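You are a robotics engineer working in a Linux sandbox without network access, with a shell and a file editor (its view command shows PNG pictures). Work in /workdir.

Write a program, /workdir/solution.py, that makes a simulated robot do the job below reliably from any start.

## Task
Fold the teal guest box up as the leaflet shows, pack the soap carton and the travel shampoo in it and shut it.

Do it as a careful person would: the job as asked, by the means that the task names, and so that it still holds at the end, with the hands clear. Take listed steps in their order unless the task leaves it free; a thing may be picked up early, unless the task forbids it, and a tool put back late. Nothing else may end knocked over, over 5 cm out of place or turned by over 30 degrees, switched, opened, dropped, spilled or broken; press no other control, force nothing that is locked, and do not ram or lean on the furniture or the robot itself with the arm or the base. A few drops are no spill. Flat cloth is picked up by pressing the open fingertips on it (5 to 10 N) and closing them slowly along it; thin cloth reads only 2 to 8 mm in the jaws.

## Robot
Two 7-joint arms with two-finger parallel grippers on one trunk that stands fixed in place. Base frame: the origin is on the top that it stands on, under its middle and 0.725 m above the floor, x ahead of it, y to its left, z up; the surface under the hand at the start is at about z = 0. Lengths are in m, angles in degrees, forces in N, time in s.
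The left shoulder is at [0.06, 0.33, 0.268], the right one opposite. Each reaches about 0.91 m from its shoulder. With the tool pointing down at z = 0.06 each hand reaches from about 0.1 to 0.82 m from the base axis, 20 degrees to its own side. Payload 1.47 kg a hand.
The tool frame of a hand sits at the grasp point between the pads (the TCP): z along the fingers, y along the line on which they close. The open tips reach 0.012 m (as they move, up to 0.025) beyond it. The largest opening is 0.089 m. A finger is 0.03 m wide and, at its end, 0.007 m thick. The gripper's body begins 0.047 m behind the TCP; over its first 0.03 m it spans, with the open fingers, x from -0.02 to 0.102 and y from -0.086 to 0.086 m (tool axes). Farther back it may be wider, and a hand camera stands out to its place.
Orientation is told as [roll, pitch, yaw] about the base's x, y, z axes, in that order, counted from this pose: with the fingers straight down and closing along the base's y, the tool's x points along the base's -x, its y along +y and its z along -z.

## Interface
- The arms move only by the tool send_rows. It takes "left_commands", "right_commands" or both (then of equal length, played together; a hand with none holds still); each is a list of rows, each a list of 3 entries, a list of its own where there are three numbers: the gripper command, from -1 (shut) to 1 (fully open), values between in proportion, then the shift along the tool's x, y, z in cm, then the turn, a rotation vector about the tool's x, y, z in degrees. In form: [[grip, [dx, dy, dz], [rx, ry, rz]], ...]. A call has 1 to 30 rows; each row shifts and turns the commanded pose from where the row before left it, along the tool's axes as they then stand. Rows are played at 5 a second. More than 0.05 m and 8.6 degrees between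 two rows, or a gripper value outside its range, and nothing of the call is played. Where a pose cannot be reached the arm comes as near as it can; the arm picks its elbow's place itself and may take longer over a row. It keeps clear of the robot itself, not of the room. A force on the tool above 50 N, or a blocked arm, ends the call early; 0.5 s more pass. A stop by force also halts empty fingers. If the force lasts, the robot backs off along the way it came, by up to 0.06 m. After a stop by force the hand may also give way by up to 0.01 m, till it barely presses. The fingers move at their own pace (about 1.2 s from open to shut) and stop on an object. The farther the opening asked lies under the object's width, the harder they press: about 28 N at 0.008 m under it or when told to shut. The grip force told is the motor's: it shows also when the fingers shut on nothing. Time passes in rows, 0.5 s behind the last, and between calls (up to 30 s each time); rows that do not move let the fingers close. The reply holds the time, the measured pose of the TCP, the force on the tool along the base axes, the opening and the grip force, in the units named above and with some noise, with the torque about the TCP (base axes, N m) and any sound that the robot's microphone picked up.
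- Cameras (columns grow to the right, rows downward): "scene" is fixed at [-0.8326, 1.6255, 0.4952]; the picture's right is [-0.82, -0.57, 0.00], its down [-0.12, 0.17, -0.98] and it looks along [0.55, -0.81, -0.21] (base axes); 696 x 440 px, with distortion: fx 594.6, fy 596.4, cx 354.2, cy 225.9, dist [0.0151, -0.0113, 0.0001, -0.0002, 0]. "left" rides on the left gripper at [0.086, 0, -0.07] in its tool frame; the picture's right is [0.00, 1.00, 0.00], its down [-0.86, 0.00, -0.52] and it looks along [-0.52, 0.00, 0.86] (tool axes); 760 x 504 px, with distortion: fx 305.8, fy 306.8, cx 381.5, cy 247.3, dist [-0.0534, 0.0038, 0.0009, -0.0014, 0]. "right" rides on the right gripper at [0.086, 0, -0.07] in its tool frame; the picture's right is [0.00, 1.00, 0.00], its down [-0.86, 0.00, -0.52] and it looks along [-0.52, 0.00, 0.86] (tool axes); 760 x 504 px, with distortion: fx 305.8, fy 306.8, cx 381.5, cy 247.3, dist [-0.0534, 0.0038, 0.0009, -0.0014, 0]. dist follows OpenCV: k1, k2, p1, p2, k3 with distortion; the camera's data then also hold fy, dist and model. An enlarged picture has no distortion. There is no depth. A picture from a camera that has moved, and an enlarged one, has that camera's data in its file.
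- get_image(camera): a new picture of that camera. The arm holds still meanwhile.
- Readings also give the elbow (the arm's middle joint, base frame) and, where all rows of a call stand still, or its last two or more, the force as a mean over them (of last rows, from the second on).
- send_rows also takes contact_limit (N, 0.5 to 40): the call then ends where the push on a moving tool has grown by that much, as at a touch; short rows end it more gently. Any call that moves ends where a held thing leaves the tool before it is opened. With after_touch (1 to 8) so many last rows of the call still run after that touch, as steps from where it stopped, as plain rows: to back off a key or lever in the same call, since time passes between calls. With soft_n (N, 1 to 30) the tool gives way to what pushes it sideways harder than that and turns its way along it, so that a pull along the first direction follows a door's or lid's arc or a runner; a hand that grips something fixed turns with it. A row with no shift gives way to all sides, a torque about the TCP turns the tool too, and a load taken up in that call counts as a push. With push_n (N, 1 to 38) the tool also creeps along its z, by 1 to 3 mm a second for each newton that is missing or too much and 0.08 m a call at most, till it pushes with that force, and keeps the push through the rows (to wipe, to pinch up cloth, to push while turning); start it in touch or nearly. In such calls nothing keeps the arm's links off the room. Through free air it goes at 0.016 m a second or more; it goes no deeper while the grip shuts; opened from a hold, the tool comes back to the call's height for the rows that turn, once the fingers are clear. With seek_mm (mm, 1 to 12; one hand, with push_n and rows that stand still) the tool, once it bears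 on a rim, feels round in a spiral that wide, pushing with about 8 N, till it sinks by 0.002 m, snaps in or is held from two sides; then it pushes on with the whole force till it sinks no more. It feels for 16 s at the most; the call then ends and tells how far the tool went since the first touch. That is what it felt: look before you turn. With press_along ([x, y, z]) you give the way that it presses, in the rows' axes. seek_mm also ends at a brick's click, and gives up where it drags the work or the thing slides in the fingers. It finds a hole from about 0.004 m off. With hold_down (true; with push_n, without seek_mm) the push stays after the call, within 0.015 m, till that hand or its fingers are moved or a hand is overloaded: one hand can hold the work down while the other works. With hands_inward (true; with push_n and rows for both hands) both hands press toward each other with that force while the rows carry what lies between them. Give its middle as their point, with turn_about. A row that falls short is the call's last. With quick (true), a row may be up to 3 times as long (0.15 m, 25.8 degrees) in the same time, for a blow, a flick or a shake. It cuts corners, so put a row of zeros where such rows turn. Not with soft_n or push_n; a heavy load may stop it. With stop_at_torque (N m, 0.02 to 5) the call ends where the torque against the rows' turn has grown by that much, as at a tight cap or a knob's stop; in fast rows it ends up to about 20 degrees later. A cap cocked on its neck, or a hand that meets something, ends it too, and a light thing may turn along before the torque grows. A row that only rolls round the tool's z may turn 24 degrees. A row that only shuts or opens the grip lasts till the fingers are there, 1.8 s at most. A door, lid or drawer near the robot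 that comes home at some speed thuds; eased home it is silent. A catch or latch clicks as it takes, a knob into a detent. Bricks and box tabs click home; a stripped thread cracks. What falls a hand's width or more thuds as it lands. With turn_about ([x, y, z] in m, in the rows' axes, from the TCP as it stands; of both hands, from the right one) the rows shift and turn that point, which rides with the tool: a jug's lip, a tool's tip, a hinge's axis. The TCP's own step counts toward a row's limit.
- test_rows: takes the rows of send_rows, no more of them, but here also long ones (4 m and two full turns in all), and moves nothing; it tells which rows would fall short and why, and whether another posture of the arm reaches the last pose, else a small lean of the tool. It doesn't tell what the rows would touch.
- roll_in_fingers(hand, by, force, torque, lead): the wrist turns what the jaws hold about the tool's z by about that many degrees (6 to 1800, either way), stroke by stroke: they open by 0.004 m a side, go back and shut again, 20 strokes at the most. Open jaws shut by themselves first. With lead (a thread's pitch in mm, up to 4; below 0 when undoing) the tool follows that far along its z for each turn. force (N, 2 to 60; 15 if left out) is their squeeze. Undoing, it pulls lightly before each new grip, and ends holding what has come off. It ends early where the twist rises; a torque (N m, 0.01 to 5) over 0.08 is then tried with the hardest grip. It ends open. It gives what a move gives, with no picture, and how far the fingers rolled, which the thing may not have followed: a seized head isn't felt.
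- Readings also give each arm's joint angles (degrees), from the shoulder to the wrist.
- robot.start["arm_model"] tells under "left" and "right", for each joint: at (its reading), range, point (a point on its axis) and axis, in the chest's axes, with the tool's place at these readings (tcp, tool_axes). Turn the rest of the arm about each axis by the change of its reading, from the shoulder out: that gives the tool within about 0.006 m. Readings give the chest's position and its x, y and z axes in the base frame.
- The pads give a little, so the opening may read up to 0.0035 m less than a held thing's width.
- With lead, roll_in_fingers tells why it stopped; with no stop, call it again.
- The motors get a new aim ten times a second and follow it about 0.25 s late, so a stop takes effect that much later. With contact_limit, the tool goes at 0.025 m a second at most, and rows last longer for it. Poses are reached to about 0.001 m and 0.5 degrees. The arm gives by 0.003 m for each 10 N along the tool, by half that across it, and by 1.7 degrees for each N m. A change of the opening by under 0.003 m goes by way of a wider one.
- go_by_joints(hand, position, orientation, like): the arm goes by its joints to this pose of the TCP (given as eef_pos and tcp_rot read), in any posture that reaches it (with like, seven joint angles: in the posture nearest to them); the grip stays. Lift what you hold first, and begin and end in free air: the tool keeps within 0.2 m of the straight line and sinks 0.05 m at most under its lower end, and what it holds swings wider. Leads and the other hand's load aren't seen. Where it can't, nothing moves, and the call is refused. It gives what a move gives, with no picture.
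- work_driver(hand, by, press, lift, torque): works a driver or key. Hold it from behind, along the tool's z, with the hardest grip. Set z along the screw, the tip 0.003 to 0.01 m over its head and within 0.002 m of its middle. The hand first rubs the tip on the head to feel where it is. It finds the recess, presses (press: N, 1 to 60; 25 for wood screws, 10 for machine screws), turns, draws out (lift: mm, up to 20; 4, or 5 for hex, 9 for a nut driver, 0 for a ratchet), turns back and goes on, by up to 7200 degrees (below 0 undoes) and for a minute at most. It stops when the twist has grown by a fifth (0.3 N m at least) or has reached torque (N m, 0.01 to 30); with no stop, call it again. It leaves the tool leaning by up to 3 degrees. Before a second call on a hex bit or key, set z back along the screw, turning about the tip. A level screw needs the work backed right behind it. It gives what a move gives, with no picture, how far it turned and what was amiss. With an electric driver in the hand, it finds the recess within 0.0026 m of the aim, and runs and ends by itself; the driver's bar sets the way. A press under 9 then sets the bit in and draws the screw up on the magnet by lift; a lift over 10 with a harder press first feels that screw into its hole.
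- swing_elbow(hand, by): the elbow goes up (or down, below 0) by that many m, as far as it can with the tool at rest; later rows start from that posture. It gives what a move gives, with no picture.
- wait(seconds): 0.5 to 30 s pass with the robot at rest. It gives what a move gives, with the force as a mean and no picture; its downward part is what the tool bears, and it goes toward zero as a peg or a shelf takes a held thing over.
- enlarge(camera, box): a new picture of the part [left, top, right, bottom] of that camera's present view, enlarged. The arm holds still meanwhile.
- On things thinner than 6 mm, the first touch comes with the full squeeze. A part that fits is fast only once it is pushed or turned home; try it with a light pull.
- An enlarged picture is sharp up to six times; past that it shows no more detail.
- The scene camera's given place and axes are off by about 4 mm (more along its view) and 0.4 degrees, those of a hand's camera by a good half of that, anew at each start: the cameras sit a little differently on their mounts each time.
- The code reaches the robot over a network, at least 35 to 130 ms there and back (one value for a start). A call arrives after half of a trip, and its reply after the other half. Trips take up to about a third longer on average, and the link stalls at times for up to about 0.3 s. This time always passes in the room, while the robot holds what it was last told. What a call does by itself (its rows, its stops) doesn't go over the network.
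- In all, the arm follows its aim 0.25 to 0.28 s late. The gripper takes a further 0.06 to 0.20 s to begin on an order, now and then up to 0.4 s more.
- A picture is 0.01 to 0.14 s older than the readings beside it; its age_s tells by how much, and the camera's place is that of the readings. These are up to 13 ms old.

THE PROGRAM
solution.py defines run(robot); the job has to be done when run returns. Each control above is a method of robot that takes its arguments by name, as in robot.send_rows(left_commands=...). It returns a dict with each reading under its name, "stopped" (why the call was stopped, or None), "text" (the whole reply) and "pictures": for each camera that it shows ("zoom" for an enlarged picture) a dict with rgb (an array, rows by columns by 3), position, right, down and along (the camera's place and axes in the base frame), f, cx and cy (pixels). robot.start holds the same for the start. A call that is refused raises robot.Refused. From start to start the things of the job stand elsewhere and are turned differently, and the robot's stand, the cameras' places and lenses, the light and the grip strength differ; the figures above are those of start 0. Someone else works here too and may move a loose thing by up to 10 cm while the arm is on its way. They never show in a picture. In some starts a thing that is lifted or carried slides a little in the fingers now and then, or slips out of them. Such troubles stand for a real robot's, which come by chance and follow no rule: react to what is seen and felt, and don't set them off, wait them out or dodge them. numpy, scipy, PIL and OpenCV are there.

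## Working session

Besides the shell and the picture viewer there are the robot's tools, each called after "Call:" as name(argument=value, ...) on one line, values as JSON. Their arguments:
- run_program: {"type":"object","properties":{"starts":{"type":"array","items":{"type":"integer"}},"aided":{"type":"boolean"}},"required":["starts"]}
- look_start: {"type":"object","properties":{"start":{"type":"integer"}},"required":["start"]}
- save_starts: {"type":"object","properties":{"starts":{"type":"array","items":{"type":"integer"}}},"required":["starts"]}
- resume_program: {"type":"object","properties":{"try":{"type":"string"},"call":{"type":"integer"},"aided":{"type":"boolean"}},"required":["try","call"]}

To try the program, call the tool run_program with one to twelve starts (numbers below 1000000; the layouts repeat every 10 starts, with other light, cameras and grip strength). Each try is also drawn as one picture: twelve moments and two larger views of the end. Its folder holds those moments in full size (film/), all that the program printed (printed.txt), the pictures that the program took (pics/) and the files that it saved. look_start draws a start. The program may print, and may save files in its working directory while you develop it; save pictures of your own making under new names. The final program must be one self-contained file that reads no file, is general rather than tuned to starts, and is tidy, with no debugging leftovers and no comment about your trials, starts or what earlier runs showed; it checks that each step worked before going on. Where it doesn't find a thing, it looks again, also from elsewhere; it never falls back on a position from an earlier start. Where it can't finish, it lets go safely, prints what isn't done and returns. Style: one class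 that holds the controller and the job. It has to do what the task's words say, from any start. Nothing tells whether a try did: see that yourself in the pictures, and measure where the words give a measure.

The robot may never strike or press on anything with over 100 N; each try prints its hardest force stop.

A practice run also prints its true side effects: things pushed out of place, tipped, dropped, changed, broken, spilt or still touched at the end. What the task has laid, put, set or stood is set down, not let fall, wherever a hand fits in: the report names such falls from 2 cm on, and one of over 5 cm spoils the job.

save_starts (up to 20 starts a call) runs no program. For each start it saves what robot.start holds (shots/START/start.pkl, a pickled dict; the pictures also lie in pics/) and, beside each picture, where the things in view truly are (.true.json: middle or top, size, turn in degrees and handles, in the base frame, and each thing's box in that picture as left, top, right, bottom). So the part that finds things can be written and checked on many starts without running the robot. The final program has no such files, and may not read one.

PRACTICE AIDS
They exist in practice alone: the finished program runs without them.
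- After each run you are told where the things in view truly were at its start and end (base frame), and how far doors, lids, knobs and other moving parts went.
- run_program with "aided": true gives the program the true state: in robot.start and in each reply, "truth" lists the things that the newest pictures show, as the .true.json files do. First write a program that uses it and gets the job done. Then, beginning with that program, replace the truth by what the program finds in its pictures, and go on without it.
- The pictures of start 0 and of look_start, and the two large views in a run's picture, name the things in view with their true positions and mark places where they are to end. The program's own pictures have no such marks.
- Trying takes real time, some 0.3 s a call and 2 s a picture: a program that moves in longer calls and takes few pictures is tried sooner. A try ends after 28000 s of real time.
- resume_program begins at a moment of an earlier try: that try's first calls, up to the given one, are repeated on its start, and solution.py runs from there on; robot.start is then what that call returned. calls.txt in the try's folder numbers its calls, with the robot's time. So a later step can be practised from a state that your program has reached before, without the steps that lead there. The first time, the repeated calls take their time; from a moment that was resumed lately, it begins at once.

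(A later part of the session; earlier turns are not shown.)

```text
truly, at the start (base frame, m): teal guest box middle [0.191, -0.068, 0.001], turned 137.0 degrees; soap carton middle [0.174, 0.212, 0.012], turned 38.0 degrees; teal guest box inside top [0.188, -0.071, 0.002], turned 137.0 degrees; travel shampoo middle [0.064, -0.527, 0.011], turned 125.0 degrees; leaflet middle [0.515, -0.14, 0.133], turned -94.0 degrees; teal guest box left front ear middle [0.333, -0.082, 0.001], turned to -0.0 degrees (shut 90.0, open 0.0); teal guest box front wall middle [0.25, -0.004, 0.001], turned to 0.0 degrees (shut 90.0, open 0.0); teal guest box left inner wall middle [0.325, -0.192, 0.001], turned to 0.0 degrees (shut 90.0, open 0.0); teal guest box left wall top middle [0.302, -0.171, 0.001], turned to 0.0 degrees (shut 90.0, open 0.0); teal guest box left outer wall middle [0.279, -0.15, 0.001], turned to -0.0 degrees (shut 90.0, open 0.0); teal guest box left back ear middle [0.216, -0.209, 0.001], turned to 0.0 degrees (shut 90.0, open 0.0)
truly, at the end (base frame, m): teal guest box middle [0.312, -0.017, 0.001], turned 91.0 degrees; soap carton middle [0.289, 0.345, 0.012], turned 90.0 degrees; teal guest box inside top [0.308, -0.017, 0.002], turned 91.0 degrees; teal guest box right back ear middle [0.225, 0.072, 0.027], turned to 84.3 degrees (shut 90.0, open 0.0); teal guest box back wall middle [0.225, -0.019, 0.001], turned to -0.0 degrees (shut 90.0, open 0.0); teal guest box right lid wing middle [0.135, 0.084, 0.001], turned to 0.8 degrees (shut 90.0, open 0.0); teal guest box right outer wall middle [0.31, 0.103, 0.001], turned to 0.1 degrees (shut 90.0, open 0.0); teal guest box left back ear middle [0.228, -0.133, 0.001], turned to 0.0 degrees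 (shut 90.0, open 0.0); teal guest box lid middle [0.138, -0.02, 0.001], turned to 0.2 degrees (shut 90.0, open 0.0); teal guest box right front ear middle [0.347, 0.073, 0.031], turned to 86.4 degrees (shut 90.0, open 0.0); teal guest box right wall top middle [0.31, 0.134, 0.001], turned to 1.0 degrees (shut 90.0, open 0.0); teal guest box left wall top middle [0.315, -0.168, 0.001], turned to -0.0 degrees (shut 90.0, open 0.0); teal guest box left inner wall middle [0.316, -0.199, 0.001], turned to -0.0 degrees (shut 90.0, open 0.0); teal guest box left outer wall middle [0.315, -0.137, 0.001], turned to 0.0 degrees (shut 90.0, open 0.0); teal guest box left lid wing middle [0.138, -0.125, 0.001], turned to 0.2 degrees (shut 90.0, open 0.0); teal guest box right inner wall middle [0.309, 0.158, 0.019], turned to 38.0 degrees (shut 90.0, open 0.0)
truly, parts that move: teal guest box left front ear turns from 90 (shut) to 0 (open) degrees: -0 at the start, -68 to 170.2 on the way, 87.4 at the end; teal guest box front wall turns from 90 (shut) to 0 (open) degrees: 0 at the start, 0 to 161.4 on the way, 83.2 at the end; teal guest box left inner wall turns from 90 (shut) to 0 (open) degrees: 0 at the start, 0 to 0 on the way, -0 at the end; teal guest box left wall top turns from 90 (shut) to 0 (open) degrees: 0 at the start, 0 to 0 on the way, -0 at the end; teal guest box left outer wall turns from 90 (shut) to 0 (open) degrees: -0 at the start, -0 to 0.3 on the way, 0 at the end; teal guest box left back ear turns from 90 (shut) to 0 (open) degrees: 0 at the start, 0 to 0.5 on the way, 0 at the end; teal guest box right front ear turns from 90 (shut) to 0 (open) degrees: -0 at the start, -68 to 168.6 on the way, 86.4 at the end; teal guest box right outer wall turns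 from 90 (shut) to 0 (open) degrees: -0 at the start, -0.1 to 7.5 on the way, 0.1 at the end
   <test left [0.19  0.225 0.084] left hand would fall short he arm would meet the robot's body; short by 0.016 m and 12.0 degrees; another posture of the arm reaches the last pose)
   <test left [0.174 0.212 0.007] left hand would fall short he arm would meet the robot's body; short by 0.074 m and 39.0 degrees; another posture of the arm reaches the last pose)
[185 287s] hold_down<fold_flap<once l p=[0.214 0.036 0.002]  0.4, -0.3, 4.0] w=0.0 j=[-18   3  79 157  -7  23 158] row 3 (left hand): the force on the tool passed its limit at 52 N 
[186 289s] hold_down<fold_flap<once l p=[0.215 0.033 0.002]  -0.9, 0.6, 5.4] w=0.0 j=[-16   4  76 156 -12  23 161] row 5 (left hand): the force on the tool passed its limit at 54 N 
[187 290s] hold_down<fold_flap<once l p=[0.217 0.031 0.002]  -1.7, 2.7, 7.4] w=0.0 j=[-14   6  73 156 -15  24 163] row 3 (left hand): the force on the tool passed its limit at 56 N 
[237 353s] fold_flap<once<repeat r p=[ 0.221 -0.182  0.006]  .3, -0.2, -0.9] w=0.0 j=[ 22 -25  30 178  28  28 113] row 2 (left hand): the force on the tool passed its limit at 52 N 
[284 412s] hold_down<fold_flap<once l p=[0.225 0.048 0.002]  -1.2, 2.2, 5.8] w=0.0 j=[-12  -1  72 158   1  22 149] row 3 (left hand): the force on the tool passed its limit at 51 N 
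[286 416s] fold_flap<once<repeat r p=[ 0.226 -0.173  0.006]  0.5, -0.6, 0.4] w=0.0 j=[ 20 -23  34 176  30  27 113] row 2 (left hand): the force on the tool passed its limit at 55 N 
FAILED crease the back ears and the inner walls 304 GiveUp('the back ear flap does not stay up')

start 8: the program ran to its end; ended at 530 s after 325 calls; force stops 2, the hardest at 50 N; side effects: guestbox right back ear is still touched; picture: runs/036_start8/film.png
truly, at the start (base frame, m): teal guest box middle [0.112, -0.145, 0.001], turned -95.0 degrees; soap carton middle [0.235, 0.243, 0.012], turned -8.0 degrees; teal guest box inside top [0.116, -0.146, 0.002], turned -95.0 degrees; travel shampoo middle [0.197, -0.367, 0.011], turned 52.0 degrees; leaflet middle [0.514, -0.021, 0.133], turned -83.0 degrees; teal guest box left lid wing middle [0.296, -0.057, 0.001], turned to 0.0 degrees (shut 90.0, open 0.0); teal guest box tuck flap middle [0.368, -0.169, 0.001], turned to -0.0 degrees (shut 90.0, open 0.0); teal guest box lid middle [0.285, -0.161, 0.001], turned to -0.0 degrees (shut 90.0, open 0.0); teal guest box left back ear middle [0.208, -0.039, 0.001], turned to 0.0 degrees (shut 90.0, open 0.0); teal guest box back wall middle [0.199, -0.153, 0.001], turned to -0.0 degrees (shut 90.0, open 0.0); teal guest box right lid wing middle [0.277, -0.265, 0.001], turned to 0.0 degrees (shut 90.0, open 0.0); teal guest box left outer wall middle [0.123, -0.026, 0.001], turned to -0.0 degrees (shut 90.0, open 0.0); teal guest box left wall top middle [0.125, 0.006, 0.001], turned to 0.0 degrees (shut 90.0, open 0.0); teal guest box left inner wall middle [0.128, 0.036, 0.001], turned to 0.0 degrees (shut 90.0, open 0.0); teal guest box right back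 ear middle [0.187, -0.267, 0.001], turned to 0.0 degrees (shut 90.0, open 0.0)
truly, at the end (base frame, m): teal guest box middle [0.291, -0.024, 0.001], turned 90.0 degrees; soap carton middle [0.289, 0.345, 0.012], turned 90.0 degrees; teal guest box inside top [0.287, -0.024, 0.002], turned 90.0 degrees; travel shampoo middle [0.19, -0.37, 0.011], turned 55.0 degrees; teal guest box right back ear middle [0.258, 0.065, 0.029], turned to 90.0 degrees (shut 90.0, open 0.0); teal guest box left front ear middle [0.328, -0.114, 0.032], turned to 87.2 degrees (shut 90.0, open 0.0); teal guest box left back ear middle [0.257, -0.113, 0.029], turned to 88.9 degrees (shut 90.0, open 0.0); teal guest box left outer wall middle [0.291, -0.143, 0.006], turned to 9.2 degrees (shut 90.0, open 0.0); teal guest box right outer wall middle [0.291, 0.095, 0.011], turned to 18.6 degrees (shut 90.0, open 0.0); teal guest box right front ear middle [0.328, 0.067, 0.032], turned to 84.8 degrees (shut 90.0, open 0.0); teal guest box left wall top middle [0.291, -0.174, 0.011], turned to -1.5 degrees (shut 90.0, open 0.0); teal guest box right wall top middle [0.291, 0.124, 0.021], turned to 1.2 degrees (shut 90.0, open 0.0); teal guest box right inner wall middle [0.291, 0.141, 0.046], turned to 40.2 degrees (shut 90.0, open 0.0); teal guest box left inner wall middle [0.291, -0.202, 0.025], turned to 21.4 degrees (shut 90.0, open 0.0); teal guest box right lid wing middle [0.192, 0.081, 0.104], turned to 0.6 degrees (shut 90.0, open 0.0); teal guest box back wall middle [0.232, -0.024, 0.031], turned to 88.6 degrees (shut 90.0, open 0.0)
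truly, parts that move: teal guest box left lid wing turns from 90 (shut) to 0 (open) degrees: 0 at the start, 0 to 0.4 on the way, 0.3 at the end; teal guest box tuck flap turns from 90 (shut) to 0 (open) degrees: -0 at the start, -0.1 to -0 on the way, -0.1 at the end; teal guest box lid turns from 90 (shut) to 0 (open) degrees: -0 at the start, -48.9 to 0.4 on the way, -48.5 at the end; teal guest box left back ear turns from 90 (shut) to 0 (open) degrees: 0 at the start, 0 to 165 on the way, 88.9 at the end; teal guest box back wall turns from 90 (shut) to 0 (open) degrees: -0 at the start, -0.4 to 88.8 on the way, 88.6 at the end; teal guest box right lid wing turns from 90 (shut) to 0 (open) degrees: 0 at the start, 0 to 0.7 on the way, 0.6 at the end; teal guest box left outer wall turns from 90 (shut) to 0 (open) degrees: -0 at the start, -0.1 to 25.4 on the way, 9.2 at the end; teal guest box left wall top turns from 90 (shut) to 0 (open) degrees: 0 at the start, -6.3 to 13.1 on the way, -1.5 at the end
   <test left [0.235 0.243 0.011] left hand would fall short he arm would meet the robot's body; short by 0.029 m and 10.0 degrees; another posture of the arm reaches the last pose)
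[88 145s] hold_down<fold_flap<once l p=[0.14  0.003 0.002] b -0.4, 0.8, 1.6] w=0.0 j=[ 12   3  63 156  -7  23 171] row 3 (left hand): the force on the tool passed its limit at 50 N 
[103 178s] fold_flap<once<repeat r p=[ 0.265 -0.025  0.039]  8, -0.6, -0.5] w=0.0 j=[ 40   0  15 148   5  34  50] row 14 (left hand): the force on the tool passed its limit at 50 N 
NO LOCK
FAILED set up and lock the walls 325 GiveUp('no lock')

start 9: the program ran to its end; ended at 468 s after 304 calls; force stops 1, the hardest at 51 N; side effects: guestbox left back ear is still touched; picture: runs/036_start9/film.png
truly, at the start (base frame, m): teal guest box middle [0.213, 0.253, 0.001], turned 62.0 degrees; soap carton middle [0.031, -0.117, 0.012], turned -87.0 degrees; teal guest box inside top [0.21, 0.255, 0.002], turned 62.0 degrees; travel shampoo middle [0.007, 0.611, 0.011], turned 127.0 degrees; teal guest box front wall middle [0.29, 0.212, 0.001], turned to 0.0 degrees (shut 90.0, open 0.0); teal guest box left front ear middle [0.235, 0.112, 0.001], turned to -0.0 degrees (shut 90.0, open 0.0); teal guest box right front ear middle [0.343, 0.313, 0.001], turned to -0.0 degrees (shut 90.0, open 0.0); teal guest box left outer wall middle [0.157, 0.148, 0.001], turned to -0.0 degrees (shut 90.0, open 0.0); teal guest box right lid wing middle [0.107, 0.428, 0.001], turned to 0.0 degrees (shut 90.0, open 0.0); teal guest box left wall top middle [0.142, 0.12, 0.001], turned to 0.0 degrees (shut 90.0, open 0.0); teal guest box right outer wall middle [0.27, 0.359, 0.001], turned to -0.0 degrees (shut 90.0, open 0.0); teal guest box right back ear middle [0.191, 0.395, 0.001], turned to 0.0 degrees (shut 90.0, open 0.0); teal guest box left inner wall middle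 [0.127, 0.093, 0.001], turned to 0.0 degrees (shut 90.0, open 0.0); teal guest box right inner wall middle [0.299, 0.414, 0.001], turned to 0.0 degrees (shut 90.0, open 0.0); teal guest box right wall top middle [0.285, 0.387, 0.001], turned to 0.0 degrees (shut 90.0, open 0.0); teal guest box back wall middle [0.136, 0.295, 0.001], turned to -0.0 degrees (shut 90.0, open 0.0)
truly, at the end (base frame, m): teal guest box middle [0.293, 0.014, 0.001], turned 90.0 degrees; soap carton middle [0.033, -0.147, 0.012], turned -104.0 degrees; teal guest box inside top [0.289, 0.014, 0.002], turned 90.0 degrees; teal guest box left back ear middle [0.26, -0.074, 0.029], turned to 90.3 degrees (shut 90.0, open 0.0); teal guest box right back ear middle [0.26, 0.107, 0.029], turned to 79.7 degrees (shut 90.0, open 0.0); teal guest box right front ear middle [0.33, 0.104, 0.032], turned to 86.6 degrees (shut 90.0, open 0.0); teal guest box right outer wall middle [0.293, 0.134, 0.006], turned to 9.0 degrees (shut 90.0, open 0.0); teal guest box left outer wall middle [0.293, -0.104, 0.011], turned to 19.4 degrees (shut 90.0, open 0.0); teal guest box left front ear middle [0.33, -0.075, 0.032], turned to 86.9 degrees (shut 90.0, open 0.0); teal guest box right wall top middle [0.293, 0.165, 0.01], turned to -1.6 degrees (shut 90.0, open 0.0); teal guest box left wall top middle [0.293, -0.134, 0.021], turned to 1.2 degrees (shut 90.0, open 0.0); teal guest box left inner wall middle [0.293, -0.15, 0.047], turned to 39.9 degrees (shut 90.0, open 0.0); teal guest box right inner wall middle [0.293, 0.192, 0.024], turned to 20.9 degrees (shut 90.0, open 0.0); teal guest box left lid wing middle [0.197, -0.09, 0.105], turned to 0.5 degrees (shut 90.0, open 0.0); teal guest box back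 wall middle [0.234, 0.014, 0.03], turned to 88.8 degrees (shut 90.0, open 0.0); teal guest box front wall middle [0.356, 0.014, 0.029], turned to 81.7 degrees (shut 90.0, open 0.0)
truly, parts that move: teal guest box front wall turns from 90 (shut) to 0 (open) degrees: 0 at the start, 0 to 159.6 on the way, 81.7 at the end; teal guest box left front ear turns from 90 (shut) to 0 (open) degrees: -0 at the start, -60.1 to 170.9 on the way, 86.9 at the end; teal guest box right front ear turns from 90 (shut) to 0 (open) degrees: -0 at the start, -60.1 to 169.1 on the way, 86.6 at the end; teal guest box left outer wall turns from 90 (shut) to 0 (open) degrees: -0 at the start, -0.1 to 25.7 on the way, 19.4 at the end; teal guest box right lid wing turns from 90 (shut) to 0 (open) degrees: 0 at the start, 0 to 0.4 on the way, 0.4 at the end; teal guest box left wall top turns from 90 (shut) to 0 (open) degrees: 0 at the start, 0 to 12.5 on the way, 1.2 at the end; teal guest box right outer wall turns from 90 (shut) to 0 (open) degrees: -0 at the start, -0.1 to 24.6 on the way, 9 at the end; teal guest box right back ear turns from 90 (shut) to 0 (open) degrees: 0 at the start, 0 to 152.7 on the way, 79.7 at the end
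[139 237s] fold_flap<once<repeat l p=[0.205 0.185 0.073] b=[ 0.1, 0.2, 0.4] w=0.0 j=[ 17 -45  28 173  28  57 110] row 4 (right hand): the force on the tool passed its limit at 51 N 
NO LOCK
FAILED set up and lock the walls 304 GiveUp('no lock')
```

```bash
cd /workdir; ls; ls dev dev/src; wc -l dev/src/*
```

```text
dev
pics
runs
shots
solution.py
start0
dev:
base.py
build.py
cam.py
e.py
ed.py
fake.py
kin.py
lg.sh
lib.py
mk.sh
off.py
sheet.py
src
src_033
src_033b
src_034

dev/src:
00_head.py
10_arms.py
20_card.py
30_look.py
40_flat.py
50_walls.py
60_items.py
70_lid.py
80_job.py
90_dbg.py
  149 dev/src/00_head.py
  326 dev/src/10_arms.py
   51 dev/src/20_card.py
   36 dev/src/30_look.py
  310 dev/src/40_flat.py
   72 dev/src/50_walls.py
  111 dev/src/60_items.py
  112 dev/src/70_lid.py
   32 dev/src/80_job.py
   82 dev/src/90_dbg.py
 1281 total
```

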